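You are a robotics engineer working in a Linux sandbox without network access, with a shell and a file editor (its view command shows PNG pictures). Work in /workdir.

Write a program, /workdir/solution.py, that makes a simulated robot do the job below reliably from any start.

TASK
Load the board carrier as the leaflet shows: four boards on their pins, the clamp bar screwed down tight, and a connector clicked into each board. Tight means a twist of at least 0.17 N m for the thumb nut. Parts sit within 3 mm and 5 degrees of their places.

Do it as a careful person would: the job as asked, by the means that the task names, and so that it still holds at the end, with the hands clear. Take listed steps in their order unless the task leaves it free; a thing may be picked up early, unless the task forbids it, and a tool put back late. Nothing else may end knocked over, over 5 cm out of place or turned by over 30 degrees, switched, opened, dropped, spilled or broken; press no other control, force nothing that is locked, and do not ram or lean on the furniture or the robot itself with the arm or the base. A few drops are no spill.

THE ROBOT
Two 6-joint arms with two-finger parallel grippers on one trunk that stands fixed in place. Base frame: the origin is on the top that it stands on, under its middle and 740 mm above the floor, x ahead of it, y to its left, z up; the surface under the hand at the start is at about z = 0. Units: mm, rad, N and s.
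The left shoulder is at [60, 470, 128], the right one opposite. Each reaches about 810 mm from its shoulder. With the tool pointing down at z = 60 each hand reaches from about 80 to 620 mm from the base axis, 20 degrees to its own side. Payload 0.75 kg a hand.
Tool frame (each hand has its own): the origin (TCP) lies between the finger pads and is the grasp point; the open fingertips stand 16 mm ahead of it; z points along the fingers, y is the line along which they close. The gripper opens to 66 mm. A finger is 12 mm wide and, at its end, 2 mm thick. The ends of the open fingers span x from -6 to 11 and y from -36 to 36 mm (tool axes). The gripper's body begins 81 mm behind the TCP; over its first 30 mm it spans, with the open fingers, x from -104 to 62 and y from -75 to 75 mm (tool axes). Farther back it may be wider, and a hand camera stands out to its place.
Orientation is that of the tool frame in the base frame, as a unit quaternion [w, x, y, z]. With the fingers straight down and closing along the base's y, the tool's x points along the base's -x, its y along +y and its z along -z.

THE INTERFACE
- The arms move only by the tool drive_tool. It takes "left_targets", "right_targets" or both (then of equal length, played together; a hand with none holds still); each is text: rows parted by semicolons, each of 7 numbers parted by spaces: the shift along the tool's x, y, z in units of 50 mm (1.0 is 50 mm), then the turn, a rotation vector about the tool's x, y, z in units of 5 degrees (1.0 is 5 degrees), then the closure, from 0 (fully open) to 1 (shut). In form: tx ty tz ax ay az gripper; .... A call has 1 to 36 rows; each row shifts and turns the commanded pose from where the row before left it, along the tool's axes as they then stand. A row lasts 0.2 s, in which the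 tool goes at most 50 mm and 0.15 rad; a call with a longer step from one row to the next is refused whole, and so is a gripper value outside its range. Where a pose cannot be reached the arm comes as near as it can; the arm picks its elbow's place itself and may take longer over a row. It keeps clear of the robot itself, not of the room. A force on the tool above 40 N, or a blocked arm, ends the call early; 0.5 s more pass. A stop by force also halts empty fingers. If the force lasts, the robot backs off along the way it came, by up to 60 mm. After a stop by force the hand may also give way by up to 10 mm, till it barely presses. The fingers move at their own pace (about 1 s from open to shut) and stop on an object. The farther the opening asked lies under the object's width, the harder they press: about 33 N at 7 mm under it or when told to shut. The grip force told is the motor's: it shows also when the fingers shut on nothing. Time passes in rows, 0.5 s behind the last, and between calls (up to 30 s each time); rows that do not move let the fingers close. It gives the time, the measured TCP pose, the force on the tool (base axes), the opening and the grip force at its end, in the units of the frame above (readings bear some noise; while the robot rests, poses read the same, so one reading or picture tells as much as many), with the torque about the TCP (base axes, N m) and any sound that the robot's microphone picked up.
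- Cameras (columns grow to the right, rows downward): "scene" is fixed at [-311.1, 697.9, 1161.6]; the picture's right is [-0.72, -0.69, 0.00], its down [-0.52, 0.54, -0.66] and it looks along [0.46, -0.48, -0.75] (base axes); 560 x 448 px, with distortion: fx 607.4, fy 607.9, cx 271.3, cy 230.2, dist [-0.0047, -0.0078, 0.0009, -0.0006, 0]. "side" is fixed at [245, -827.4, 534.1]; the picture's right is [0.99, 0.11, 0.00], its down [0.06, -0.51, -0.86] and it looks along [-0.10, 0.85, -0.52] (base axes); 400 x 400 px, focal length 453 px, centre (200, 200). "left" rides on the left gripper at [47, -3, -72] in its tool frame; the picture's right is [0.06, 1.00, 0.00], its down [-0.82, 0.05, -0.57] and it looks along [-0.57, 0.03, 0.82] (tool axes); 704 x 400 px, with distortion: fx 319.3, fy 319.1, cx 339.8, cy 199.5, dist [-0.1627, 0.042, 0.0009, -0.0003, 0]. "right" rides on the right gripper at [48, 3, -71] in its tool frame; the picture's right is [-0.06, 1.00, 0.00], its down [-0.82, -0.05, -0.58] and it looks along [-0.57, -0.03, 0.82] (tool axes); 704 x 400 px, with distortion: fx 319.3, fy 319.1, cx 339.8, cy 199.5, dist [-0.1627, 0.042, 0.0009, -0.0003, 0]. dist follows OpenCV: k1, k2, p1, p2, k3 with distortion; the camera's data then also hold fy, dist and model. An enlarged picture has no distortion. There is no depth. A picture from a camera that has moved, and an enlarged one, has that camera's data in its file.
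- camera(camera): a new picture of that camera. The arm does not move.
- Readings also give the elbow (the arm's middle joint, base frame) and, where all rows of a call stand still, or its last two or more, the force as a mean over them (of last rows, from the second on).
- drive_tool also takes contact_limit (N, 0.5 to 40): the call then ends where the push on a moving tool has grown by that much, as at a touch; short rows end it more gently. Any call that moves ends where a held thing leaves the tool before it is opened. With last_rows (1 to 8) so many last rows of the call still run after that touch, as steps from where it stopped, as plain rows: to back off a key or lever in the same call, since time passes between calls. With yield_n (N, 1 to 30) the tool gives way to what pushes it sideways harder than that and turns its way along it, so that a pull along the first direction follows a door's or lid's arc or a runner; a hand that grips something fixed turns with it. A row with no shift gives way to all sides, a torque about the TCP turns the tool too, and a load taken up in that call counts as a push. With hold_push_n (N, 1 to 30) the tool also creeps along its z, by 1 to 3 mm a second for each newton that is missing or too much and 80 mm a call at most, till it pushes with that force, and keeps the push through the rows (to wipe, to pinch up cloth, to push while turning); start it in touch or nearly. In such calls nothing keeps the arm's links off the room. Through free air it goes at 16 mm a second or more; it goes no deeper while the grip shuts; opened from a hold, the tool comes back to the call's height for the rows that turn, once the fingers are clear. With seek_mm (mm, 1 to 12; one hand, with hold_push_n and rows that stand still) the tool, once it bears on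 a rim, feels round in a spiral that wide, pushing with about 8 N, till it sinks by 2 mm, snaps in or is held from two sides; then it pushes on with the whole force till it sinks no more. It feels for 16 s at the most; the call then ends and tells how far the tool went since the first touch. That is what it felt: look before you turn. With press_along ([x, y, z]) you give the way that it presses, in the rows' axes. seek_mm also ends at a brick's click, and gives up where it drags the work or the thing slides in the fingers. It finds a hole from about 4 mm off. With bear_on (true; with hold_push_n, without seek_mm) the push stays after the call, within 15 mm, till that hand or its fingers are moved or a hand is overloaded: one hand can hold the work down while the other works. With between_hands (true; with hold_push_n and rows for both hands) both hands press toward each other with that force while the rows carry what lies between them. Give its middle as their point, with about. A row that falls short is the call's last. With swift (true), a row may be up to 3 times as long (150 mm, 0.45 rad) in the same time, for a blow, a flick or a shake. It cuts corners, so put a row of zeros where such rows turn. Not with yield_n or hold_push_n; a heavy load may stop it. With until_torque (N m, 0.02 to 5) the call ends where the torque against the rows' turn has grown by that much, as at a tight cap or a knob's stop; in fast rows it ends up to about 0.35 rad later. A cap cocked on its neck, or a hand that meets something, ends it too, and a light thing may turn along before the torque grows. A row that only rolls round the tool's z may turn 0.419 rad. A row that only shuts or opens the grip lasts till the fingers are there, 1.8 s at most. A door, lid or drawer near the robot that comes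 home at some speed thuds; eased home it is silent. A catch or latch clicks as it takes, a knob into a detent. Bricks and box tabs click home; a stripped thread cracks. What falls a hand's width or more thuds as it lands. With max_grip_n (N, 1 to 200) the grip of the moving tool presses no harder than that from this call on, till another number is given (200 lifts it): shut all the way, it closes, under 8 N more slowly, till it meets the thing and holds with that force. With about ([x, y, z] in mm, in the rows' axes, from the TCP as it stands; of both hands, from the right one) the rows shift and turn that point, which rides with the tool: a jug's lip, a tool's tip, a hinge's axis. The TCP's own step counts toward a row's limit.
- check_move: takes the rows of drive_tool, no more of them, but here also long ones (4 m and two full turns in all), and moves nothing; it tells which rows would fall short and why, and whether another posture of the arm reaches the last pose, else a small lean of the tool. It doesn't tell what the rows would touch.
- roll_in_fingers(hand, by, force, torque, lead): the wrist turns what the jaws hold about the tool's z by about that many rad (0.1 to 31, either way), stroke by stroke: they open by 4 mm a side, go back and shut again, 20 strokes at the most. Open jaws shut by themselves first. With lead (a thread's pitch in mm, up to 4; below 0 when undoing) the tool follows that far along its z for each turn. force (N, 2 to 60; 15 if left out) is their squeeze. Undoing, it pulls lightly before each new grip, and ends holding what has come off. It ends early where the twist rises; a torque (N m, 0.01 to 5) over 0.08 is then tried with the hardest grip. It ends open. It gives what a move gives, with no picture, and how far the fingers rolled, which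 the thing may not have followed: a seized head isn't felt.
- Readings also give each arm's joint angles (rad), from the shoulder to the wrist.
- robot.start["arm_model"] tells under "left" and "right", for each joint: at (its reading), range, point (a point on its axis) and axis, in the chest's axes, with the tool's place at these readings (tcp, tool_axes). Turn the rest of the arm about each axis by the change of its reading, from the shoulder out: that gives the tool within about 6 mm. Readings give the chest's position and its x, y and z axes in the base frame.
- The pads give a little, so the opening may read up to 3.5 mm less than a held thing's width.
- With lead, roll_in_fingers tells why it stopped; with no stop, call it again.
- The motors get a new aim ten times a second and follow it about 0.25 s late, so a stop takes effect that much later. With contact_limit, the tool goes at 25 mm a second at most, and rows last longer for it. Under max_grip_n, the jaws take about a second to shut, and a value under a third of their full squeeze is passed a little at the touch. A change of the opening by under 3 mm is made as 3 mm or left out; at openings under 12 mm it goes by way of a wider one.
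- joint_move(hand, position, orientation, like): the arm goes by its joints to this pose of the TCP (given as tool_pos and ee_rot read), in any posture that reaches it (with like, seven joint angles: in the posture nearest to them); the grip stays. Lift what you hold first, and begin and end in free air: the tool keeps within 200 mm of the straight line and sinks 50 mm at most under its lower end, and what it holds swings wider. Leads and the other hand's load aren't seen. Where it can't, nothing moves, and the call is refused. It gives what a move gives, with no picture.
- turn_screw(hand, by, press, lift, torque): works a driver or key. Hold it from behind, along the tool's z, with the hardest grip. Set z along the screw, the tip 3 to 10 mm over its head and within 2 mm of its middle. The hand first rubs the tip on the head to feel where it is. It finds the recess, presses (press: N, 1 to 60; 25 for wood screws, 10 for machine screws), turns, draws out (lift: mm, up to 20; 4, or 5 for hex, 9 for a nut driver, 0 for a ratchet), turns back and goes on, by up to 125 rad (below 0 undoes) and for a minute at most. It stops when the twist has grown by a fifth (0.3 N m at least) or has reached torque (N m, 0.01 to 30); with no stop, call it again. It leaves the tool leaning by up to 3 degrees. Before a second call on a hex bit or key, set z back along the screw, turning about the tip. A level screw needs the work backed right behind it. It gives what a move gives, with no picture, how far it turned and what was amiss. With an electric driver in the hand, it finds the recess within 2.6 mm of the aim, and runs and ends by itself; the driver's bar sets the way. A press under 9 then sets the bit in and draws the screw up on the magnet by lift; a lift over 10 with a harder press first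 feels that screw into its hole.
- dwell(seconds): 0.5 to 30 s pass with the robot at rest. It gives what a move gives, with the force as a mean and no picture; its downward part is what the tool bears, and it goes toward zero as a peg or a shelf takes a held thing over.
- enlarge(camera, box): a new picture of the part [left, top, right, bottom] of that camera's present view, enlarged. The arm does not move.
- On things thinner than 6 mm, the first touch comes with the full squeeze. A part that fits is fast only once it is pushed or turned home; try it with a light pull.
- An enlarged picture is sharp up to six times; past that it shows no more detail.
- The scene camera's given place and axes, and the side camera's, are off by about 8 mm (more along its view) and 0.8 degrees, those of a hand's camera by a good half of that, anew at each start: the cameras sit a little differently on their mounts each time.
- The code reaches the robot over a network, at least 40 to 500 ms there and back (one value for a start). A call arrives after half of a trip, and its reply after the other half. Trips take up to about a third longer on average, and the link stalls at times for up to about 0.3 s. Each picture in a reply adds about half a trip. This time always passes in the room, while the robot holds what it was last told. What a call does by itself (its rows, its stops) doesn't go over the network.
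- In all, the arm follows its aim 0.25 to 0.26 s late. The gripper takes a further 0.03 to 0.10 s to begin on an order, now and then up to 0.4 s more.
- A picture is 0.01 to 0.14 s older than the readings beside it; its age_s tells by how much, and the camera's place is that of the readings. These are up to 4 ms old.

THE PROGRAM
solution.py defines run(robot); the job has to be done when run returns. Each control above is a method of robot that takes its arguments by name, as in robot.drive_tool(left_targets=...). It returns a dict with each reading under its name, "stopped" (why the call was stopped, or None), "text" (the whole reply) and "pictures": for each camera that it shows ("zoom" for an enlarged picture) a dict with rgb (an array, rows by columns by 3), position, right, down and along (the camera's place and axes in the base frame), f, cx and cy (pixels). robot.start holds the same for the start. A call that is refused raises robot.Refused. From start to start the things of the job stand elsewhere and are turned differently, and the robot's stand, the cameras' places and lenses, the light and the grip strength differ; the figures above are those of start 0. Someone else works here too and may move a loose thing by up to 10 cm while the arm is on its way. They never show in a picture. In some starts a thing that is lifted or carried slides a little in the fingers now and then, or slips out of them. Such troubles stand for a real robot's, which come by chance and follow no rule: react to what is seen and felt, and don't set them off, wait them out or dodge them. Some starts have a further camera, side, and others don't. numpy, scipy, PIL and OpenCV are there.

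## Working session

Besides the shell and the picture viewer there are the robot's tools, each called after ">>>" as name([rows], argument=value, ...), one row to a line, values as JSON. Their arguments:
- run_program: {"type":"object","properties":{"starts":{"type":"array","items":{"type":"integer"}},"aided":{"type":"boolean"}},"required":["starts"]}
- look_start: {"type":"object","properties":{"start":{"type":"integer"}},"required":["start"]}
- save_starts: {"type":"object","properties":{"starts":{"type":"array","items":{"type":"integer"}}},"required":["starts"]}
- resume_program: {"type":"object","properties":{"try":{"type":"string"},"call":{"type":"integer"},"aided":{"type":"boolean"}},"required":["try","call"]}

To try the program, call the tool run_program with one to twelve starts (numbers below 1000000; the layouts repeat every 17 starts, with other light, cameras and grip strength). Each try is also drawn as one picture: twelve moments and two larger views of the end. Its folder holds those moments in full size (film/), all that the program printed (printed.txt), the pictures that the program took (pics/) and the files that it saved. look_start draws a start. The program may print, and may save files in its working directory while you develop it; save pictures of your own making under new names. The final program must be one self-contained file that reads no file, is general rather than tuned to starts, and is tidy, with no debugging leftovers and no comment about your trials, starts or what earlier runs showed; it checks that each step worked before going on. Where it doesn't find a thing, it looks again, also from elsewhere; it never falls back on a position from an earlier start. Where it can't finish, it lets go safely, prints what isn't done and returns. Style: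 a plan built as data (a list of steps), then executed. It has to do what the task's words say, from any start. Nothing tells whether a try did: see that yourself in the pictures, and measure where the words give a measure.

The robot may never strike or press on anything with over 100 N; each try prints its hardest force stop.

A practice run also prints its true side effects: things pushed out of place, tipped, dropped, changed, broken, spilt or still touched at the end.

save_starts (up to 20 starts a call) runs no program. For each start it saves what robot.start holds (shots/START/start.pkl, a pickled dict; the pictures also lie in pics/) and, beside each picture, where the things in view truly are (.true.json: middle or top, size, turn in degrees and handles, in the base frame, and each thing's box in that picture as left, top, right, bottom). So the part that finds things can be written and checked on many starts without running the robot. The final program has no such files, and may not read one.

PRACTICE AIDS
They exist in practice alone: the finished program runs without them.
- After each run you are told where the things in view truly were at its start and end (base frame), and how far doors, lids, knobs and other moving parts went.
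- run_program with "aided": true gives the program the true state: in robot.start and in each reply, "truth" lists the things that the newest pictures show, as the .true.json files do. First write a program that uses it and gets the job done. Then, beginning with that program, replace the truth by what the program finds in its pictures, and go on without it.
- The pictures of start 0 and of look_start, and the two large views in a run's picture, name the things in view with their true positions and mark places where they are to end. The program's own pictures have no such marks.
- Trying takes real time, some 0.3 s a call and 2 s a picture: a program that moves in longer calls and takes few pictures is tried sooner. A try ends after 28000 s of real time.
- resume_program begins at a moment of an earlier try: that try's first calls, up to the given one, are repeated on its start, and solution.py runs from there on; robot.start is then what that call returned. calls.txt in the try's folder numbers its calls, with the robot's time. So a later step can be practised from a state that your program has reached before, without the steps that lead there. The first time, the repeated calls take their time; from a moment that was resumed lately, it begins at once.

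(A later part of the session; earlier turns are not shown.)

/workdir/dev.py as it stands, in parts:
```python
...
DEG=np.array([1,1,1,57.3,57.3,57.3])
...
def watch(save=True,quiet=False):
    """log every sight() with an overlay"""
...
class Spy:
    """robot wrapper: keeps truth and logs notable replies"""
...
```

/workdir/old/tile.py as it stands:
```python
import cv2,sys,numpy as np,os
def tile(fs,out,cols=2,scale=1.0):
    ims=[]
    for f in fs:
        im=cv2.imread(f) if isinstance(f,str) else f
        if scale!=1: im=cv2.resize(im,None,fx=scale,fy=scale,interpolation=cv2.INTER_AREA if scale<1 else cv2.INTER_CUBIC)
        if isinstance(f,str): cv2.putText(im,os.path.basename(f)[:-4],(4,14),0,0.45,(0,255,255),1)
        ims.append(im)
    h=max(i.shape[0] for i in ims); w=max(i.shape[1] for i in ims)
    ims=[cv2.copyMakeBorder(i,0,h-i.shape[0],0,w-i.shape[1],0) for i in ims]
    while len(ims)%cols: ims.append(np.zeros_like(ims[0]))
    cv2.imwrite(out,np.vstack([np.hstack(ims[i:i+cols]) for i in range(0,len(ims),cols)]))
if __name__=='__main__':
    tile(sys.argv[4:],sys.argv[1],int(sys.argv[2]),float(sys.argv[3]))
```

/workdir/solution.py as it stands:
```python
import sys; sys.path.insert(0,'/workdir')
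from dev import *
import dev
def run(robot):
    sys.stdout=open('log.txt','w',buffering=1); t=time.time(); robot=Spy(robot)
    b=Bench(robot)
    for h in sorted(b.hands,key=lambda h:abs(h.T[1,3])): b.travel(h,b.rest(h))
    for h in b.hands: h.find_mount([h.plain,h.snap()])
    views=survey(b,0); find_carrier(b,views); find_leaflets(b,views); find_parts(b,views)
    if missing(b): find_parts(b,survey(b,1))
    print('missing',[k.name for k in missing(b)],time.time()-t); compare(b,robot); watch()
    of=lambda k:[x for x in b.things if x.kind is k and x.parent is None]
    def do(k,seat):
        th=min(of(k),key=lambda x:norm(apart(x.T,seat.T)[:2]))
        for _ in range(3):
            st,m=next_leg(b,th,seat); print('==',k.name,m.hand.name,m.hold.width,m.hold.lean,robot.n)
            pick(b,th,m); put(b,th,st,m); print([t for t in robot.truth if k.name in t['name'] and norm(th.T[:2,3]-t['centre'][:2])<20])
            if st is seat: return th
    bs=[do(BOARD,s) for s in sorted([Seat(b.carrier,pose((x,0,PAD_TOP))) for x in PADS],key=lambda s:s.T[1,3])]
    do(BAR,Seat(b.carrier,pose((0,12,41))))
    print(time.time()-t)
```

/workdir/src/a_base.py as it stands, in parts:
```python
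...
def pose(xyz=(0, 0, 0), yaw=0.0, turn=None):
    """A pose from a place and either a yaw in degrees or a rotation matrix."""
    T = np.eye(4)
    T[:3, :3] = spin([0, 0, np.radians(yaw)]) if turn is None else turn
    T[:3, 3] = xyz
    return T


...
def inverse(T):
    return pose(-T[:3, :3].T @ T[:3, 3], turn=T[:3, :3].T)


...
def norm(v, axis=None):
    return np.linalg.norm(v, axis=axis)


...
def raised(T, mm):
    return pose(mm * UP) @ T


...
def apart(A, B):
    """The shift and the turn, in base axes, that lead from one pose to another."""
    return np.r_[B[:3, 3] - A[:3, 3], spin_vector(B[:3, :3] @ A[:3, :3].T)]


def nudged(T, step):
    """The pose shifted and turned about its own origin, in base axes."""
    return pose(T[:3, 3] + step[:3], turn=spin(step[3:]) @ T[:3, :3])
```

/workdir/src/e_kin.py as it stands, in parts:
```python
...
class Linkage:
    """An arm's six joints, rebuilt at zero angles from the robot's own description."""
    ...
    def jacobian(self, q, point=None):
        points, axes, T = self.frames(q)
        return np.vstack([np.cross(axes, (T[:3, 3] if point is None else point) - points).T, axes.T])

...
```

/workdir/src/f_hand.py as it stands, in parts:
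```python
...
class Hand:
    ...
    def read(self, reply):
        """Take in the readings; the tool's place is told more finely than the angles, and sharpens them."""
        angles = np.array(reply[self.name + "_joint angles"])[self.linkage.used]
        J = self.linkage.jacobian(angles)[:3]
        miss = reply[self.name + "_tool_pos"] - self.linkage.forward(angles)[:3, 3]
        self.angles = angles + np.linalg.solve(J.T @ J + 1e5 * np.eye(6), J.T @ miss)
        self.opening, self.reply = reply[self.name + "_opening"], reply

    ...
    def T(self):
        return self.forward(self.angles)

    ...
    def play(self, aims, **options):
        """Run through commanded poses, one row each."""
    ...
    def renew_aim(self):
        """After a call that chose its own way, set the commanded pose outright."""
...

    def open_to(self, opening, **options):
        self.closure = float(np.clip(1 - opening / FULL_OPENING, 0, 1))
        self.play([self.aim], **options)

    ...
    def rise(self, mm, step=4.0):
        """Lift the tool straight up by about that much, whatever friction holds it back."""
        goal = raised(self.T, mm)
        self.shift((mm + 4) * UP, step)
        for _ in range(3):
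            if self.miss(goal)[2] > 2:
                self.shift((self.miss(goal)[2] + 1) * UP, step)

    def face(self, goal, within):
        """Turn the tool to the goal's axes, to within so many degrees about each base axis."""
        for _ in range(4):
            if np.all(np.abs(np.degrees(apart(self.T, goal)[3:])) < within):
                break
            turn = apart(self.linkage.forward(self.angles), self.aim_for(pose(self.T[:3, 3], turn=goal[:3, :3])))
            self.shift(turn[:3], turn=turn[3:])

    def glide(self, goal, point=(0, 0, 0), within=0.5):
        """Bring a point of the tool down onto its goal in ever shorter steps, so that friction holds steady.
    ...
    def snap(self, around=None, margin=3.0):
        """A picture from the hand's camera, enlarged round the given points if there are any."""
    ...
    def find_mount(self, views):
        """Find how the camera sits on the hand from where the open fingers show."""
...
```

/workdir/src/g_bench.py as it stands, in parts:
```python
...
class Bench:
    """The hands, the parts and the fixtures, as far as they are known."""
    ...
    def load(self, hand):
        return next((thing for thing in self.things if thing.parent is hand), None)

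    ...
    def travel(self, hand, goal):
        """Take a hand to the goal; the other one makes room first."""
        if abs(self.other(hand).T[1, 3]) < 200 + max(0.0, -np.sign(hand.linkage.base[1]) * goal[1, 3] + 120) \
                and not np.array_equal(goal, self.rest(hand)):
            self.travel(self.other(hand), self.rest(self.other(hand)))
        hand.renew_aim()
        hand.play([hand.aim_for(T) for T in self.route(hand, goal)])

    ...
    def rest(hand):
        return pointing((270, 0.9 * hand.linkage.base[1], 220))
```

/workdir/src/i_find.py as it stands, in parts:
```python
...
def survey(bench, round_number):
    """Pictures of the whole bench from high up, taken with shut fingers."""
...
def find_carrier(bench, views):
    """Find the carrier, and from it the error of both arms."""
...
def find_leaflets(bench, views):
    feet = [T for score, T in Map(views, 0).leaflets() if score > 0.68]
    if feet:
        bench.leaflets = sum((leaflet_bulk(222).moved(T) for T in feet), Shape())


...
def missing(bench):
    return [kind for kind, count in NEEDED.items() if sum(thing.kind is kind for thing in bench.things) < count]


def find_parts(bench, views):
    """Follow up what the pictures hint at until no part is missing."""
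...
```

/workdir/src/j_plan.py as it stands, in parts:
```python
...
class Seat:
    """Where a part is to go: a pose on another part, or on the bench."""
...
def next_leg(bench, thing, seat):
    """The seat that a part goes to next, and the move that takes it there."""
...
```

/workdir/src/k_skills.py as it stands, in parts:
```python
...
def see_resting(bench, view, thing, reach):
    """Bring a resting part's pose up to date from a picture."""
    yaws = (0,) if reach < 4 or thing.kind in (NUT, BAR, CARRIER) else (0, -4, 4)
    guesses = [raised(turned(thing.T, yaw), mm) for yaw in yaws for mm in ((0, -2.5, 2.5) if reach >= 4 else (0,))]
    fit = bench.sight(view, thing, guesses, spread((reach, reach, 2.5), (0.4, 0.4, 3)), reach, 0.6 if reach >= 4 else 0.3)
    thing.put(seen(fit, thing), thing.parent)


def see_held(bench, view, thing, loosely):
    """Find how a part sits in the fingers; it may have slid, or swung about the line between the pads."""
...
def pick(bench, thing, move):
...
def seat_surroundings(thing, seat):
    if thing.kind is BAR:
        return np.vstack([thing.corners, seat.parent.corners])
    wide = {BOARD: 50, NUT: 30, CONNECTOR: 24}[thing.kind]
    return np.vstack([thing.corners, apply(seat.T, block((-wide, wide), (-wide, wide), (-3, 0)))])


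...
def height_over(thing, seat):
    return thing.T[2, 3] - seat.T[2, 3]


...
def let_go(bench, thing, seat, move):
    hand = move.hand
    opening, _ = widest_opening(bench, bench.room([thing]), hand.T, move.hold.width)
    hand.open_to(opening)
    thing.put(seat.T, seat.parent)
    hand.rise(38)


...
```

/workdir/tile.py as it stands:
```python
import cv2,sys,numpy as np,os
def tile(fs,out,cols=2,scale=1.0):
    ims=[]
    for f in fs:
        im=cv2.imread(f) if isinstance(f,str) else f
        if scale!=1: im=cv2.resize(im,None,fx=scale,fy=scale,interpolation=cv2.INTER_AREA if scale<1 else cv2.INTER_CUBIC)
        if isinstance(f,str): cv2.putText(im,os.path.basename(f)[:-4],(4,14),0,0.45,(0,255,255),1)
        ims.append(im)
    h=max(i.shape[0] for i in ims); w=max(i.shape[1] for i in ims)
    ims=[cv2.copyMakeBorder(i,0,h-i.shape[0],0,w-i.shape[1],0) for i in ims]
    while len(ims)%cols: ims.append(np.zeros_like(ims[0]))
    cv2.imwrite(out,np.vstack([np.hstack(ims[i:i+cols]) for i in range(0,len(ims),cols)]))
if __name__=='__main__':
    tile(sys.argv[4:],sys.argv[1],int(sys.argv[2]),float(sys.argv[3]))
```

```bash
cd /workdir; cat > /tmp/a.py <<'E'
import sys; sys.path.insert(0,'/workdir')
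from dev import *
for r in ('009_start10','009_start3'):
    L=pickle.load(open(f'runs/{r}/log.pkl','rb')); last=None
    print(r)
    for k,d in enumerate(L):
        if d['tag'] in('zero','tinyrot','lim') or (d['tag'] in('dwell','tiny') and k%3): continue
        if r.endswith('3') and d['tag']!='creep': continue
        print(d['tag'][:5].ljust(5),((d['qc']-d['q'])*1000).round(1),(d['q']*1000).round(1)[:3],(d['C'][:3,3]-d['T'][:3,3]).round(1),d['F'])
E
python /tmp/a.py | head -125
```

```text
009_start10
dwell [-0.2  3.2 -3.   0.3 -5.3  6.2] [1057.4  345.8 1493.9] [ 0.8  1.7 -0.6] [-2.1 -3.7  0.5]
dwell [-0.1  2.2 -1.2  0.3 -4.5  6.2] [1057.3  346.8 1492.1] [ 0.5  1.2 -0.7] [-2.1 -3.5  0.2]
dwell [-0.1  1.9 -0.   0.3 -4.2  6.2] [1057.3  347.1 1490.9] [ 0.2  0.7 -0.8] [-0.4 -2.9  0. ]
dwell [ 0.1  0.9  1.1  0.4 -3.8  6.2] [1057.1  348.2 1489.8] [-0.2  0.3 -0.9] [-1.3 -2.5 -0.1]
tiny  [-0.6 -1.4  2.3  2.1 -2.2  6.2] [1057.8  350.4 1488.5] [-0.3 -0.1 -0.2] [-0.8 -0.7  0.1]
tiny  [-0.5 -1.6  2.3  2.2 -2.   6.2] [1057.6  350.6 1488.5] [-0.4 -0.1 -0.1] [-0.6 -0.4  0.9]
tiny  [-0.5 -1.7  2.2  2.2 -1.9  6.2] [1057.6  350.7 1488.6] [-0.4 -0.1  0.1] [-1.  -1.7  0.2]
tiny  [-0.5 -1.9  2.1  2.1 -1.7  6.2] [1057.7  350.8 1488.5] [-0.4 -0.2  0.2] [-0.8 -0.9  0.4]
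fast  [-0.7 -3.1 11.7  2.  -7.1  6.2] [1057.9  352.1 1479.2] [-1.  -1.6 -2.2] [1.1 2.2 2. ]
fast  [-0.3 -3.4 11.4  2.2 -7.2  5.2] [1057.5  352.4 1479.5] [-1.2 -1.3 -1.9] [0.4 1.6 1.3]
fast  [-0.5 -2.2 11.3  2.1 -8.8  5.2] [1057.7  351.3 1479.5] [-1.  -1.3 -2.2] [0.7 1.5 2.3]
fast  [-0.4 -2.   5.3  2.2 -5.7  5.2] [1057.6  351.1 1485.6] [-0.3  0.1 -0.6] [2.  3.2 1.3]
fast  [-0.2 -1.9  3.6  2.3 -5.6  5.2] [1057.4  350.9 1487.3] [-0.3  0.5 -0.2] [1.4 3.3 1.5]
fast  [-0.1 -1.3  7.2  2.3 -5.4  5.2] [1057.3  350.3 1483.6] [-0.9 -0.5 -1.7] [1.1 1.8 1.9]
fast  [-0.3 -1.4  7.2  2.2 -5.3  5.2] [1057.5  350.4 1483.7] [-0.8 -0.6 -1.6] [0.4 2.4 2. ]
fast  [-0.2 -1.3  9.4  2.3 -7.2  5.2] [1057.4  350.3 1481.5] [-1.  -0.8 -2.3] [0.4 2.4 1.7]
fast  [ 0.2 -1.5  8.9  2.4 -5.5  5.2] [1057.   350.6 1482. ] [-1.3 -0.7 -2. ] [1.1 2.4 1.6]
fast  [-0.2 -0.5  4.   2.3 -5.   5.2] [1057.4  349.5 1486.9] [-0.6  0.  -0.8] [2.1 2.7 1.9]
mid   [-0.2 -0.   9.   2.3 -5.2  5.2] [1057.4  349.  1481.9] [-1.2 -1.1 -2.6] [0.4 1.4 2.1]
mid   [-0.  -0.   6.9  2.3 -5.2  5.2] [1057.2  349.  1483.9] [-1.  -0.5 -2. ] [1.4 1.6 1.9]
mid   [ 0.7 -0.3  5.9  1.8 -4.2  5.2] [1056.5  349.3 1485. ] [-0.9 -0.5 -1.5] [-0.3  2.   1.4]
mid   [ 0.9  0.2  6.8  1.9 -4.4  5.2] [1056.3  348.9 1484. ] [-1.1 -0.5 -2.1] [1.4 2.7 1.3]
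mid   [ 0.9  0.2 10.6  1.9 -5.6  5.2] [1056.3  348.8 1480.3] [-1.4 -1.1 -3.2] [1.1 0.4 2.6]
mid   [ 0.8  0.3 13.3  1.8 -7.1  5.2] [1056.4  348.7 1477.5] [-1.7 -1.8 -4.1] [0.6 1.1 1.3]
mid   [ 0.9  0.  10.7  1.9 -4.4  5.2] [1056.3  349.  1480.2] [-1.6 -1.4 -3.1] [-0.3  0.   1.7]
mid   [ 1.1  0.5  6.3  1.9 -2.2  5.2] [1056.1  348.5 1484.5] [-1.4 -0.8 -2.2] [1.1 1.  1.8]
mid   [ 1.1  0.1  5.8  2.  -2.4  5.2] [1056.   349.  1485.1] [-1.3 -0.5 -1.7] [1.6 1.6 1.7]
mid   [ 1.3  0.3  7.5  2.  -4.   5.2] [1055.9  348.7 1483.4] [-1.6 -0.8 -2.4] [0.9 0.6 1.1]
slow  [ 1.2  0.2  5.8  2.  -0.5  5.2] [1056.   348.8 1485.1] [-1.5 -0.8 -1.8] [0.5 0.8 2.3]
slow  [ 1.   0.1  5.6  1.9 -0.5  5.2] [1056.2  348.9 1485.3] [-1.3 -0.8 -1.7] [0.2 1.4 1.8]
slow  [1.1 0.3 3.7 2.  1.4 5.2] [1056.1  348.7 1487.2] [-1.3 -0.6 -1.3] [0.8 0.  2.1]
slow  [1.1 0.4 3.9 2.  1.5 5.2] [1056.1  348.6 1487. ] [-1.4 -0.7 -1.4] [0.5 2.  1. ]
slow  [ 1.3  0.5  6.   2.  -0.5  5.2] [1055.9  348.5 1484.9] [-1.6 -0.8 -2.1] [1.2 0.9 2.5]
slow  [ 1.2  0.3  7.5  2.  -2.   5.2] [1056.   348.7 1483.4] [-1.7 -1.2 -2.4] [-0.5  0.   1.2]
slow  [ 1.4 -0.1  5.8  2.1 -2.3  5.2] [1055.8  349.1 1485.1] [-1.5 -0.5 -1.6] [0.5 1.5 2.3]
slow  [ 1.2  0.5  4.   2.  -0.4  5.2] [1056.   348.5 1486.8] [-1.3 -0.4 -1.5] [0.7 1.5 1.4]
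slow  [ 1.3  0.3  6.3  2.  -2.1  5.2] [1055.9  348.8 1484.5] [-1.6 -0.8 -2. ] [0.1 0.1 1.4]
slow  [ 1.1  0.3  6.2  1.9 -2.2  5.2] [1056.1  348.7 1484.6] [-1.4 -0.8 -2. ] [0.7 1.2 2. ]
creep [ 0.9 -0.8  4.5  1.9  2.   5.2] [1056.3  350.7 1488.5] [-1.5 -1.2 -1. ] [1.1 1.1 3. ]
creep [ 1.2 -0.1  4.2  2.   3.   5.2] [1056.   350.9 1490.7] [-1.7 -1.2 -1.2] [-0.5  0.4  1.3]
creep [ 1.3 -0.9  3.1  2.   4.7  5.2] [1055.9  352.6 1493.9] [-1.7 -1.  -0.6] [0.4 0.8 2.2]
creep [1.3 0.  3.5 2.  4.1 5.2] [1055.9  352.7 1495.5] [-1.8 -1.2 -1.1] [0.1 0.3 1.9]
creep [1.5 0.7 2.1 2.1 4.  5.2] [1055.7  353.  1498.9] [-1.7 -0.7 -0.9] [0.6 1.4 2.3]
creep [1.1 0.9 2.2 1.9 4.9 5.2] [1056.1  353.7 1500.9] [-1.5 -1.  -1.1] [0.3 1.  2.3]
creep [1.2 0.  2.3 2.  5.  5.2] [1056.   355.5 1502.7] [-1.6 -1.  -0.8] [0.6 0.4 2.3]
creep [1.1 0.5 1.  2.  6.1 5.2] [1056.1  356.  1506. ] [-1.5 -0.9 -0.5] [-0.5  0.7  2.2]
creep [0.9 0.3 1.8 1.9 4.4 5.2] [1056.2  357.3 1507.1] [-1.4 -1.  -0.8] [0.1 0.3 2.1]
creep [ 1.2  1.  -0.2  2.   5.   5.2] [1056.   357.6 1511. ] [-1.2 -0.3 -0.5] [0.6 1.8 2.8]
creep [ 1.4  1.4 -2.4  2.1  7.2  5.2] [1055.8  358.1 1515.2] [-1.3 -0.1  0.1] [0.6 0.2 2.5]
creep [ 1.4 -0.5 -0.6  2.1  6.2  5.2] [1055.8  361.  1515.3] [-1.4 -0.3  0.4] [ 0.7 -0.6  2.4]
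creep [1.4 0.3 1.2 2.1 3.3 5.2] [1055.8  361.3 1515.4] [-1.4 -0.3 -0.4] [-0.6 -0.5  2.5]
creep [1.3 1.2 1.7 2.  3.9 5.2] [1055.9  361.4 1516.8] [-1.6 -0.8 -0.9] [0.7 1.7 2.2]
creep [ 1.4  2.  -0.3  2.1  4.4  5.2] [1055.8  361.6 1520.7] [-1.3 -0.1 -0.7] [0.1 1.  2.2]
creep [ 1.5 -0.   1.8  2.1  3.2  5.2] [1055.7  364.7 1520.5] [-1.4 -0.2 -0.6] [-0.7  0.2  1.1]
creep [ 1.2 -0.7  2.6  2.   3.9  5.2] [1056.   366.4 1521.5] [-1.6 -0.9 -0.6] [0.5 0.5 2. ]
creep [ 1.2 -0.4  3.6  2.   4.7  5.2] [1056.   367.2 1522.4] [-1.7 -1.2 -0.8] [-0.6  0.4  1.7]
creep [1.5 0.8 1.  2.1 5.2 5.2] [1055.7  367.1 1526.8] [-1.7 -0.7 -0.6] [0.  0.8 2. ]
creep [ 1.3  2.3 -1.1  2.1  6.2  5.2] [1055.9  366.6 1530.7] [-1.4 -0.4 -0.8] [-0.4  0.5  1.7]
creep [ 1.3 -8.   0.7  2.1  5.5  5.2] [1055.9  358.  1492.2] [-1.4 -0.4  3.4] [0.9 1.6 1.2]
creep [ 1.3 -7.3  2.7  2.1  2.6  5.2] [1055.9  358.1 1492.3] [-1.4 -0.4  2.5] [-0.2  0.9  1.1]
creep [ 1.3 -6.   3.3  2.   3.   5.2] [1055.9  357.8 1493.7] [-1.6 -0.8  1.7] [0.7 2.4 2.4]
creep [ 1.3 -5.6  2.8  2.1  4.8  5.2] [1055.8  358.3 1496.2] [-1.7 -0.9  1.8] [1.1 1.9 1.3]
creep [ 1.5 -4.9  3.5  2.1  3.8  5.2] [1055.7  358.5 1497.5] [-1.8 -0.8  1.3] [0.4 1.1 2.1]
creep [ 1.3 -3.7  1.9  2.   6.1  5.2] [1055.9  358.3 1501.1] [-1.7 -1.   1.2] [1.  1.1 1.8]
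creep [ 1.2 -2.9  3.6  2.   3.   5.2] [1056.   358.5 1501.3] [-1.6 -0.9  0.4] [0.7 1.5 2.1]
creep [ 1.4 -2.6  4.3  2.1  4.   5.2] [1055.7  359.1 1502.6] [-1.9 -1.1 -0.3] [0.8 0.8 2.3]
creep [ 1.4 -1.8  1.   2.1  5.9  5.2] [1055.8  359.3 1507.9] [-1.6 -0.6  0.3] [0.2 0.4 1.6]
creep [ 1.3 -0.8 -0.1  2.1  5.   5.2] [1055.8  359.3 1510.9] [-1.3 -0.2  0.2] [0.2 1.5 1.5]
creep [ 1.3 -0.2  1.4  2.   3.8  5.2] [1055.9  359.7 1511.4] [-1.3 -0.3 -0.4] [-0.3  0.   1.8]
creep [ 1.3 -0.9  3.5  2.   2.4  5.2] [1055.9  361.4 1511.2] [-1.6 -0.8 -0.5] [-0.2  0.2  1.3]
creep [1.6 0.2 2.  2.2 3.9 5.2] [1055.6  361.3 1514.6] [-1.9 -0.8 -0.6] [-0.5  0.9  1.8]
creep [ 1.7 -1.8  3.6  2.2  2.3  5.2] [1055.5  364.3 1514.9] [-1.8 -0.5 -0.4] [-0.5 -0.5  2.3]
creep [ 1.4 -1.6  2.3  2.1  4.6  5.2] [1055.8  365.2 1518.1] [-1.7 -0.8  0.1] [-0.1  0.   2.1]
creep [ 1.4 -0.9  3.5  2.1  3.4  5.2] [1055.8  365.5 1518.7] [-1.7 -0.8 -0.5] [-0.4  1.3  2.6]
creep [ 1.5 -0.8  4.   2.1  3.5  5.2] [1055.7  366.5 1520.1] [-1.8 -0.9 -0.9] [0.6 1.4 2. ]
creep [1.6 0.6 2.2 2.2 4.7 5.2] [1055.6  366.2 1523.7] [-1.8 -0.7 -1.1] [1.2 1.3 2.4]
creep [1.2 0.1 2.8 2.  4.9 5.2] [1056.   367.8 1524.9] [-1.7 -1.1 -0.9] [0.1 0.7 2.4]
creep [1.3 0.8 4.4 2.  2.  5.2] [1055.9  368.1 1525.2] [-1.7 -1.  -1.6] [0.  0.7 0.8]
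009_start3
creep [ 1.3 -3.   0.4  5.1  5.4  5.2] [1055.9  353.2 1492.4] [-1.9 -0.1  1.3] [-0.2  0.8  2.1]
creep [ 1.3 -3.1  2.5  5.   2.6  5.2] [1055.9  354.2 1492.3] [-1.9 -0.2  0.7] [-1.   0.2  2.6]
creep [ 1.5 -2.9  0.5  5.1  2.9  5.2] [1055.7  354.9 1496.4] [-1.9  0.2  1.4] [0.8 0.2 2.2]
creep [ 1.3 -2.7  0.2  5.   3.9  5.2] [1055.9  355.7 1498.6] [-1.8  0.   1.1] [0.8 1.1 1.7]
creep [ 1.5 -2.6  1.8  5.1  2.   5.2] [1055.7  356.6 1499. ] [-2.   0.   0.8] [0.3 0.3 2.3]
creep [ 1.2 -2.7  2.4  5.   1.1  5.2] [1056.   357.6 1500.4] [-1.8 -0.1  0.4] [-0.1 -0.1  2. ]
creep [ 1.5 -3.5  1.7  5.1  3.2  5.2] [1055.7  359.3 1503.1] [-2.1 -0.2  0.9] [-0.4  1.2  2.8]
creep [ 1.4 -3.4  3.   5.1  2.3  5.2] [1055.8  360.2 1503.8] [-2.1 -0.4  0.7] [0.3 0.5 1.3]
creep [ 1.2 -3.6  2.2  5.   2.8  5.2] [1056.   361.4 1506.6] [-1.8 -0.1  1.1] [0.6 1.2 1.8]
creep [ 1.5 -2.3  1.   5.1  3.4  5.2] [1055.7  361.1 1509.7] [-2.  -0.1  0.8] [0.4 0.5 1.4]
creep [ 1.2 -3.3  2.7  5.   2.3  5.2] [1056.   363.  1509.9] [-1.9 -0.3  0.7] [ 0.2 -0.1  1.5]
creep [ 1.1 -4.2  1.8  5.   4.5  5.2] [1056.1  365.  1512.8] [-1.9 -0.5  1.4] [-0.2  0.6  1.9]
creep [ 1.4 -3.3 -3.5  5.1  5.4  5.2] [1055.8  365.1 1520. ] [-1.4  0.8  2.5] [1.  1.4 1.6]
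creep [ 1.3 -2.4 -1.9  5.   2.4  5.2] [1055.9  365.3 1520.2] [-1.3  0.9  1.7] [-0.2 -0.6  2.5]
creep [ 1.4 -1.5 -1.9  5.1  4.6  5.2] [1055.8  365.4 1522.1] [-1.6  0.5  1.3] [-0.1  1.5  1.6]
creep [ 1.5 -1.9 -1.7  5.1  4.7  5.2] [1055.7  366.8 1523.8] [-1.7  0.5  1.3] [-0.3  0.5  2.4]
creep [ 1.5 -1.1 -1.1  5.1  3.7  5.2] [1055.7  367.  1525. ] [-1.7  0.5  0.8] [0.1 1.  2. ]
creep [ 1.5 -2.8  0.7  5.1  4.7  5.2] [1055.7  369.8 1525. ] [-2.  0.  1.] [0.8 0.3 1.1]
creep [ 1.4 -3.7  2.5  5.1  2.7  5.2] [1055.8  371.8 1525.1] [-1.9 -0.1  0.9] [0.5 0.6 2.3]
creep [ 1.1 -2.9  3.   5.   2.4  5.2] [1056.   372.1 1526.4] [-2.  -0.6  0.5] [-0.3  0.6  0.8]
creep [ 1.  -9.7  0.4  4.9  3.3  5.2] [1056.2  359.9 1492.3] [-1.4  0.3  4.2] [0.9 1.7 1.6]
creep [ 1.5 -8.6 -0.8  5.1  3.8  5.2] [1055.7  359.7 1495.6] [-1.7  0.5  4. ] [1.2 2.5 1.4]
creep [ 1.3 -8.3 -0.3  5.   2.8  5.2] [1055.9  360.4 1497.1] [-1.5  0.5  3.9] [0.7 2.3 1.6]
creep [ 1.3 -7.4  1.4  5.1  1.6  5.2] [1055.9  360.4 1497.5] [-1.6  0.4  3. ] [1.  0.7 0.9]
creep [ 1.4 -6.3 -0.   5.1  2.   5.2] [1055.8  360.2 1500.9] [-1.6  0.5  2.9] [0.6 1.8 1.9]
creep [ 1.5 -5.3 -1.6  5.1  4.6  5.2] [1055.7  360.2 1504.5] [-1.6  0.7  2.9] [0.1 1.9 1.9]
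creep [ 1.1 -4.1 -2.8  5.   3.2  5.2] [1056.1  359.9 1507.6] [-1.2  0.8  2.6] [0.7 1.9 1.6]
creep [ 1.1 -3.4 -1.8  4.9  3.7  5.2] [1056.1  360.3 1508.5] [-1.2  0.7  2.1] [0.7 1.1 1.4]
creep [ 1.2 -2.6 -2.2  5.   4.3  5.2] [1056.   360.4 1511. ] [-1.4  0.5  1.9] [1.5 1.8 0.8]
creep [ 1.2 -2.2 -0.4  5.   3.1  5.2] [1056.   361.  1511.1] [-1.5  0.4  1.1] [0.7 1.  1.7]
creep [ 1.4 -0.8 -0.5  5.1  4.   5.2] [1055.8  360.6 1513.1] [-1.7  0.4  0.4] [ 0.3 -0.3  2.3]
creep [ 1.5 -1.8  1.7  5.1  1.2  5.2] [1055.7  362.6 1512.8] [-1.8  0.3  0.2] [0.  0.8 1. ]
creep [ 1.1 -0.7 -0.1  5.   1.5  5.2] [1056.1  362.5 1516.5] [-1.4  0.4  0.2] [-0.6  1.   1.5]
creep [ 1.2 -0.6  1.   5.   2.4  5.2] [1055.9  363.5 1517.3] [-1.7  0.1  0.1] [0.8 0.  2.2]
creep [ 1.7 -1.1  2.5  5.2  0.7  5.2] [1055.5  365.  1517.7] [-2.1  0.1 -0.2] [0.  0.8 2.2]
creep [ 1.4 -1.8  3.9  5.1 -0.7  5.2] [1055.8  366.7 1518.2] [-1.8  0.1 -0.4] [0.4 0.6 1.9]
creep [ 1.3 -2.1  1.7  5.1  0.6  5.2] [1055.9  368.1 1522.3] [-1.6  0.4  0.5] [1.  1.  1.7]
creep [ 1.5 -0.7  1.   5.1  2.8  5.2] [1055.7  367.8 1524.8] [-1.9  0.1  0. ] [ 0.7 -0.2  1.6]
creep [ 1.3 -2.3  0.5  5.   3.   5.2] [1055.9  370.4 1527.1] [-1.7  0.1  1. ] [0.1 0.9 1.5]
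creep [ 1.3 -2.8  1.8  5.   3.5  5.2] [1055.9  372.  1527.6] [-1.8  0.   0.7] [-0.2  0.9  2.3]
```

```bash
cd /workdir; ls runs/017_start18/o | tr '\n' ' '; python tile.py v/a.png 2 1.0 runs/017_start18/o/042.jpg runs/017_start18/o/043.jpg runs/017_start18/o/050.jpg runs/017_start18/o/052.jpg
```

```text
000.jpg 000.pkl 001.jpg 001.pkl 002.jpg 002.pkl 003.pkl 004.jpg 004.pkl 005.pkl 006.jpg 006.pkl 007.pkl 008.jpg 008.pkl 009.pkl 010.jpg 010.pkl 011.pkl 012.jpg 012.pkl 013.pkl 014.jpg 014.pkl 015.jpg 015.pkl 016.jpg 016.pkl 017.pkl 018.jpg 018.pkl 019.pkl 020.jpg 020.pkl 021.pkl 022.jpg 022.pkl 023.pkl 024.jpg 024.pkl 025.jpg 025.pkl 026.jpg 026.pkl 027.pkl 028.jpg 028.pkl 029.pkl 030.jpg 030.pkl 031.pkl 032.jpg 032.pkl 033.jpg 033.pkl 034.jpg 034.pkl 035.pkl 036.jpg 036.pkl 037.pkl 038.jpg 038.pkl 039.pkl 040.jpg 040.pkl 041.pkl 042.jpg 042.pkl 043.jpg 043.pkl 044.jpg 044.pkl 045.pkl 046.jpg 046.pkl 047.pkl 048.jpg 048.pkl 049.pkl 050.jpg 050.pkl 051.pkl 052.jpg 052.pkl 053.pkl 
```

View /workdir/v/a.png

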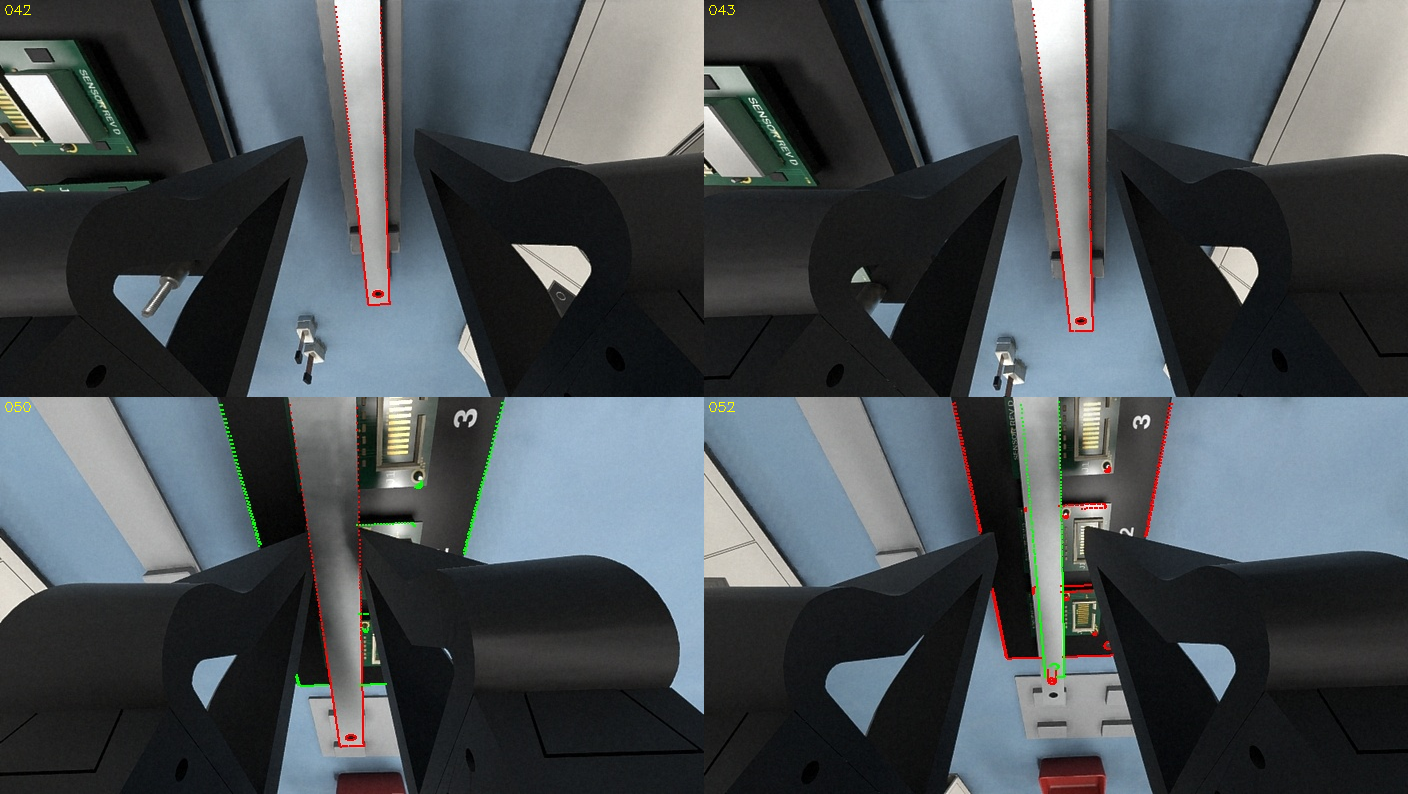

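```bash
cd /workdir; for s in 22 18; do stat -c '%y %n' runs/017_start$s/o/000.pkl runs/017_start$s/o/050.pkl runs/017_start$s/log.txt runs/017_start$s/solution.py; done; for s in runs/016_*; do stat -c '%y %n' $s/log.txt $s/solution.py; done; nproc; cat > /tmp/a.py <<'E'
import sys; sys.path.insert(0,'/workdir')
from dev import *
for r in ('009_start10','009_start3'):
    L=pickle.load(open(f'runs/{r}/log.pkl','rb'))
    k=Linkage(pickle.load(open(f'shots/0/start.pkl','rb')),'right')
    E=np.array([d['qc']-d['q'] for d in L]); tau=np.array([-(k.jacobian(d['q'])*np.array([1e-3]*3+[1]*3)[:,None]).T@np.r_[d['F'],d['M']] for d in L])
    for j in range(6):
        a=np.polyfit(E[:,j],tau[:,j],1); print(r,j,a,E[:,j].std()*1000,tau[:,j].std(),np.corrcoef(E[:,j],tau[:,j])[0,1])
E
python /tmp/a.py
```

```text
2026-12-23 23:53:08.468300455 +0000 runs/017_start22/o/000.pkl
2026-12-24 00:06:24.302565110 +0000 runs/017_start22/o/050.pkl
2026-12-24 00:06:24.375251326 +0000 runs/017_start22/log.txt
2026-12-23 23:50:00.257209914 +0000 runs/017_start22/solution.py
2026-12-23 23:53:07.935627287 +0000 runs/017_start18/o/000.pkl
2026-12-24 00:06:56.561445587 +0000 runs/017_start18/o/050.pkl
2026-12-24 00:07:04.597809828 +0000 runs/017_start18/log.txt
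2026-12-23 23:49:59.811082310 +0000 runs/017_start18/solution.py
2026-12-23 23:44:45.368388729 +0000 runs/016_start20/log.txt
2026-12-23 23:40:16.995992909 +0000 runs/016_start20/solution.py
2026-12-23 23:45:15.900389845 +0000 runs/016_start25/log.txt
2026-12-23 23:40:16.799161431 +0000 runs/016_start25/solution.py
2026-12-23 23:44:54.664389068 +0000 runs/016_start26/log.txt
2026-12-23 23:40:14.673947057 +0000 runs/016_start26/solution.py
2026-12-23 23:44:07.304387337 +0000 runs/016_start29/log.txt
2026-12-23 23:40:16.883282345 +0000 runs/016_start29/solution.py
2
009_start10 0 [-34.37  -0.  ] 0.8213170218141046 0.20979404631903342 -0.13456447260211116
009_start10 1 [-2.95  0.46] 1.8866886664644038 0.40672599513235874 -0.013702063434971686
009_start10 2 [111.08  -0.06] 3.0489894954999683 0.6658701601605999 0.5086329325786831
009_start10 3 [-10.41   0.01] 0.4887366090707228 0.09367599874569425 -0.05429258108873668
009_start10 4 [15.2  -0.07] 3.8577461529518833 0.31347689787870214 0.18700223471410107
009_start10 5 [ 8.26 -0.04] 0.4942264068329268 0.021919749615054423 0.18628611359275296
009_start3 0 [-0.06 -0.03] 0.959033903011108 0.2289544863160867 -0.00023359582841750488
009_start3 1 [96.27  0.81] 2.0196479471956286 0.4116486826189473 0.4723455564638303
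009_start3 2 [110.08   0.22] 3.7864803502983646 0.6142319859751745 0.678620756823463
009_start3 3 [16.76 -0.11] 0.6393352952337679 0.10008438151589191 0.10703074262524066
009_start3 4 [-23.15  -0.04] 3.951929418717871 0.29811821000133104 -0.3069155372505061
009_start3 5 [ 2.63 -0.01] 0.819380109990757 0.019686483221197756 0.10951548770280342
```

```bash
cd /workdir; python - <<'E'
import re
s=open('src/f_hand.py').read()
s=s.replace('''    def open_to(self, opening, **options):''','''    def press(self, newtons, steps=((0,) * 6,) * 2, **options):
        """Push straight down with that force while the commanded pose runs through the given offsets."""
        down = -self.aim[2, :3]
        self.play([nudged(self.aim, np.asarray(step, float)) for step in steps], hold_push_n=newtons,
                  press_along=[float(v) for v in down], **options)

    def open_to(self, opening, **options):''')
open('src/f_hand.py','w').write(s)
d=open('dev.py').read()
d+='''
KINDS={k.name:k for k in (CARRIER,BOARD,BAR,NUT,CONNECTOR)}
class _P(pickle.Pickler):
    def persistent_id(s,o):
        if isinstance(o,Kind): return o.name
        if isinstance(o,Spy): return 'robot'
class _U(pickle.Unpickler):
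    def persistent_load(s,i): return s.robot if i=='robot' else KINDS[i]
def ck(robot,tag,*state):
    """checkpoint for resume_program"""
    os.makedirs('ck',exist_ok=True); _P(open(f'ck/{robot.n}.pkl','wb')).dump(state); print('CK',robot.n,tag)
def unck(robot,run,n):
    u=_U(open(f'/workdir/runs/{run}/ck/{n}.pkl','rb')); u.robot=robot; robot.n=n; return u.load()
def tell(hand,tag,thing=None,seat=None):
    r=hand.reply; h=hand.name
    print('     ',tag,'t',r.get('t'),(apart(seat.T,thing.T)*DEG).round(2) if thing else hand.T[:3,3],'F',r[h+'_wrist_force'],'M',r[h+'_wrist_torque'],'open',hand.opening)
'''
open('dev.py','w').write(d)
E
cat > solution.py <<'E'
import sys; sys.path.insert(0,'/workdir')
from dev import *
import dev
def spiral(mm,n=30):
    k=np.arange(1,n+1); a=k*2*np.pi/6; r=mm*np.minimum(1,k/(0.7*n))
    return [np.r_[r[i]*np.cos(a[i]),r[i]*np.sin(a[i]),0,0,0,0] for i in range(n)]+[np.zeros(6)]*2
def run(robot):
    sys.stdout=open('log.txt','w',buffering=1); t=time.time(); robot=Spy(robot)
    b=Bench(robot)
    for h in sorted(b.hands,key=lambda h:abs(h.T[1,3])): b.travel(h,b.rest(h))
    for h in b.hands: h.find_mount([h.plain,h.snap()])
    views=survey(b,0); find_carrier(b,views); find_leaflets(b,views); find_parts(b,views)
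    if missing(b): find_parts(b,survey(b,1))
    print('missing',[k.name for k in missing(b)],time.time()-t); watch(); ck(robot,'found',b)
    of=lambda k:[x for x in b.things if x.kind is k and x.parent is None]
    def do(k,seat,off):
        th=min(of(k),key=lambda x:norm(apart(x.T,seat.T)[:2]))
        for _ in range(3):
            st,m=next_leg(b,th,seat); hand=m.hand; print('==',k.name,m.hand.name,m.hold.width,m.hold.lean,robot.n)
            pick(b,th,m); target=Seat(st.parent,st.local@pose(yaw=m.seat_turn))
            goal=lambda h,o=(0,0,0): raised(target.T@pose(o),k.entry+h)@inverse(th.local)
            def look(first):
                view=hand.snap(seat_surroundings(th,st),4); see_held(b,view,th,first)
                if st.parent: see_resting(b,view,st.parent,12 if first else 3)
            b.travel(hand,goal(25)); look(True)
            for attempt in range(4):
                hand.face(goal(0),(0.7,0.7,0.2) if k is BAR else (1.5,1.5,1))
                hand.glide(goal(7),th.local[:3,3],1.0); look(False); ck(robot,'over',b,th,st,m,target)
                hand.glide(goal(2.5,off if attempt==0 else (0,0,0)),th.local[:3,3],0.6); tell(hand,'lined',th,target)
                hand.press(2); tell(hand,'pressed',th,target)
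                for mm in (2.5,4.5):
                    if height_over(th,target)>2: hand.press(2,spiral(mm)); tell(hand,f'spiral {mm}',th,target)
                look(True); tell(hand,'looked',th,target)
                if height_over(th,target)<2: break
                hand.rise(k.entry+15-height_over(th,target)); hand.renew_aim()
            let_go(b,th,target,m)
            view=hand.snap(seat_surroundings(th,st),4)
            if st.parent: see_resting(b,view,st.parent,3)
            see_resting(b,view,th,4)
            print('   seated',apart(target.T,th.T)*DEG,[t for t in robot.truth if k.name in t['name'] and norm(th.T[:2,3]-t['centre'][:2])<20]); ck(robot,'put',b)
            if st is seat: return th
    bs=[do(BOARD,s,o) for s,o in zip(sorted([Seat(b.carrier,pose((x,0,PAD_TOP))) for x in PADS],key=lambda s:s.T[1,3]),((0,0,0),(2,0,0),(0,2,0),(-2,-2,0)))]
    do(BAR,Seat(b.carrier,pose((0,12,42.75))),(0,0,0))
    print(time.time()-t)
E
```

```text
(no output)
```

>>> run_program(starts=[22,18], aided=true)

```text
start 22: the program ran to its end; ended at 906 s after 462 calls; force stops 0; side effects: none; picture: runs/018_start22/film.png
truly, at the start (base frame, mm): board carrier middle [180.0, 32.0, 31.0], turned 107.0 degrees; sensor board middle [328.0, 344.0, 17.0], turned -94.0 degrees; sensor board middle [321.0, 270.0, 17.0], turned -99.0 degrees; sensor board middle [412.0, 336.0, 17.0], turned -97.0 degrees; sensor board middle [405.0, 262.0, 17.0], turned -93.0 degrees; clamp bar middle [435.0, 60.0, 17.0], turned -89.0 degrees; sensor connector middle [215.0, -240.0, 19.0], turned -57.0 degrees; sensor connector middle [368.0, -171.0, 19.0], turned 73.0 degrees; sensor connector middle [331.0, 90.0, 19.0], turned -177.0 degrees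; sensor connector middle [323.0, -196.0, 19.0], turned 116.0 degrees; thumb nut middle [303.0, -297.0, 7.0], turned -32.0 degrees; thumb nut middle [473.0, -343.0, 7.0], turned 115.0 degrees; bar rest middle [435.0, 60.0, 6.0], turned -89.0 degrees; board rest middle [367.0, 303.0, 6.0], turned -96.0 degrees; carrier leaflet middle [595.0, 25.0, 133.0], turned -96.0 degrees; red scrap tray middle [315.0, 510.0, 15.0], turned -90.0 degrees
truly, at the end (base frame, mm): board carrier middle [180.0, 32.0, 31.0], turned 107.0 degrees; sensor board middle [171.0, 60.0, 37.0], turned 107.0 degrees; sensor board middle [206.0, -54.0, 37.0], turned 107.0 degrees; sensor board middle [154.0, 118.0, 37.0], turned 107.0 degrees; sensor board middle [189.0, 3.0, 37.0], turned 107.0 degrees; clamp bar middle [169.0, 28.0, 47.0], turned 107.0 degrees; sensor connector middle [215.0, -240.0, 19.0], turned -57.0 degrees; sensor connector middle [368.0, -171.0, 19.0], turned 73.0 degrees; sensor connector middle [331.0, 90.0, 19.0], turned -177.0 degrees; sensor connector middle [323.0, -196.0, 19.0], turned 116.0 degrees; thumb nut middle [303.0, -297.0, 7.0], turned -32.0 degrees; thumb nut middle [473.0, -343.0, 7.0], turned 115.0 degrees; bar rest middle [435.0, 60.0, 6.0], turned -89.0 degrees; board rest middle [367.0, 303.0, 6.0], turned -96.0 degrees; carrier leaflet middle [595.0, 25.0, 133.0], turned -96.0 degrees

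start 18: the program ran to its end; ended at 714 s after 367 calls; force stops 0; side effects: none; picture: runs/018_start18/film.png
truly, at the start (base frame, mm): board carrier middle [302.0, -3.0, 31.0], turned -93.0 degrees; sensor board middle [251.0, 310.0, 17.0], turned -91.0 degrees; sensor board middle [247.0, 237.0, 17.0], turned -96.0 degrees; sensor board middle [335.0, 306.0, 17.0], turned -94.0 degrees; sensor board middle [331.0, 232.0, 17.0], turned -90.0 degrees; clamp bar middle [429.0, -47.0, 17.0], turned -89.0 degrees; sensor connector middle [257.0, -264.0, 19.0], turned 126.0 degrees; sensor connector middle [175.0, -45.0, 19.0], turned 115.0 degrees; sensor connector middle [360.0, -296.0, 19.0], turned -72.0 degrees; sensor connector middle [359.0, -253.0, 19.0], turned -89.0 degrees; thumb nut middle [187.0, 103.0, 7.0], turned -153.0 degrees; thumb nut middle [173.0, -247.0, 7.0], turned 109.0 degrees; bar rest middle [429.0, -47.0, 6.0], turned -89.0 degrees; board rest middle [291.0, 271.0, 6.0], turned -93.0 degrees; carrier leaflet middle [612.0, -90.0, 133.0], turned -92.0 degrees; red scrap tray middle [315.0, 460.0, 15.0], turned -90.0 degrees
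truly, at the end (base frame, mm): board carrier middle [302.0, -3.0, 31.0], turned -93.0 degrees; sensor board middle [306.0, 87.0, 37.0], turned -93.0 degrees; sensor board middle [300.0, -33.0, 37.0], turned -93.0 degrees; sensor board middle [303.0, 27.0, 37.0], turned -92.0 degrees; sensor board middle [297.0, -93.0, 37.0], turned -93.0 degrees; clamp bar middle [312.0, -3.0, 56.0], turned 86.0 degrees; sensor connector middle [257.0, -264.0, 19.0], turned 126.0 degrees; sensor connector middle [175.0, -45.0, 19.0], turned 115.0 degrees; sensor connector middle [360.0, -296.0, 19.0], turned -72.0 degrees; sensor connector middle [359.0, -253.0, 19.0], turned -89.0 degrees; thumb nut middle [187.0, 103.0, 7.0], turned -153.0 degrees; thumb nut middle [173.0, -247.0, 7.0], turned 109.0 degrees; bar rest middle [429.0, -47.0, 6.0], turned -89.0 degrees; red scrap tray middle [315.0, 460.0, 15.0], turned -90.0 degrees; board rest middle [291.0, 271.0, 6.0], turned -93.0 degrees; carrier leaflet middle [612.0, -90.0, 133.0], turned -92.0 degrees
```

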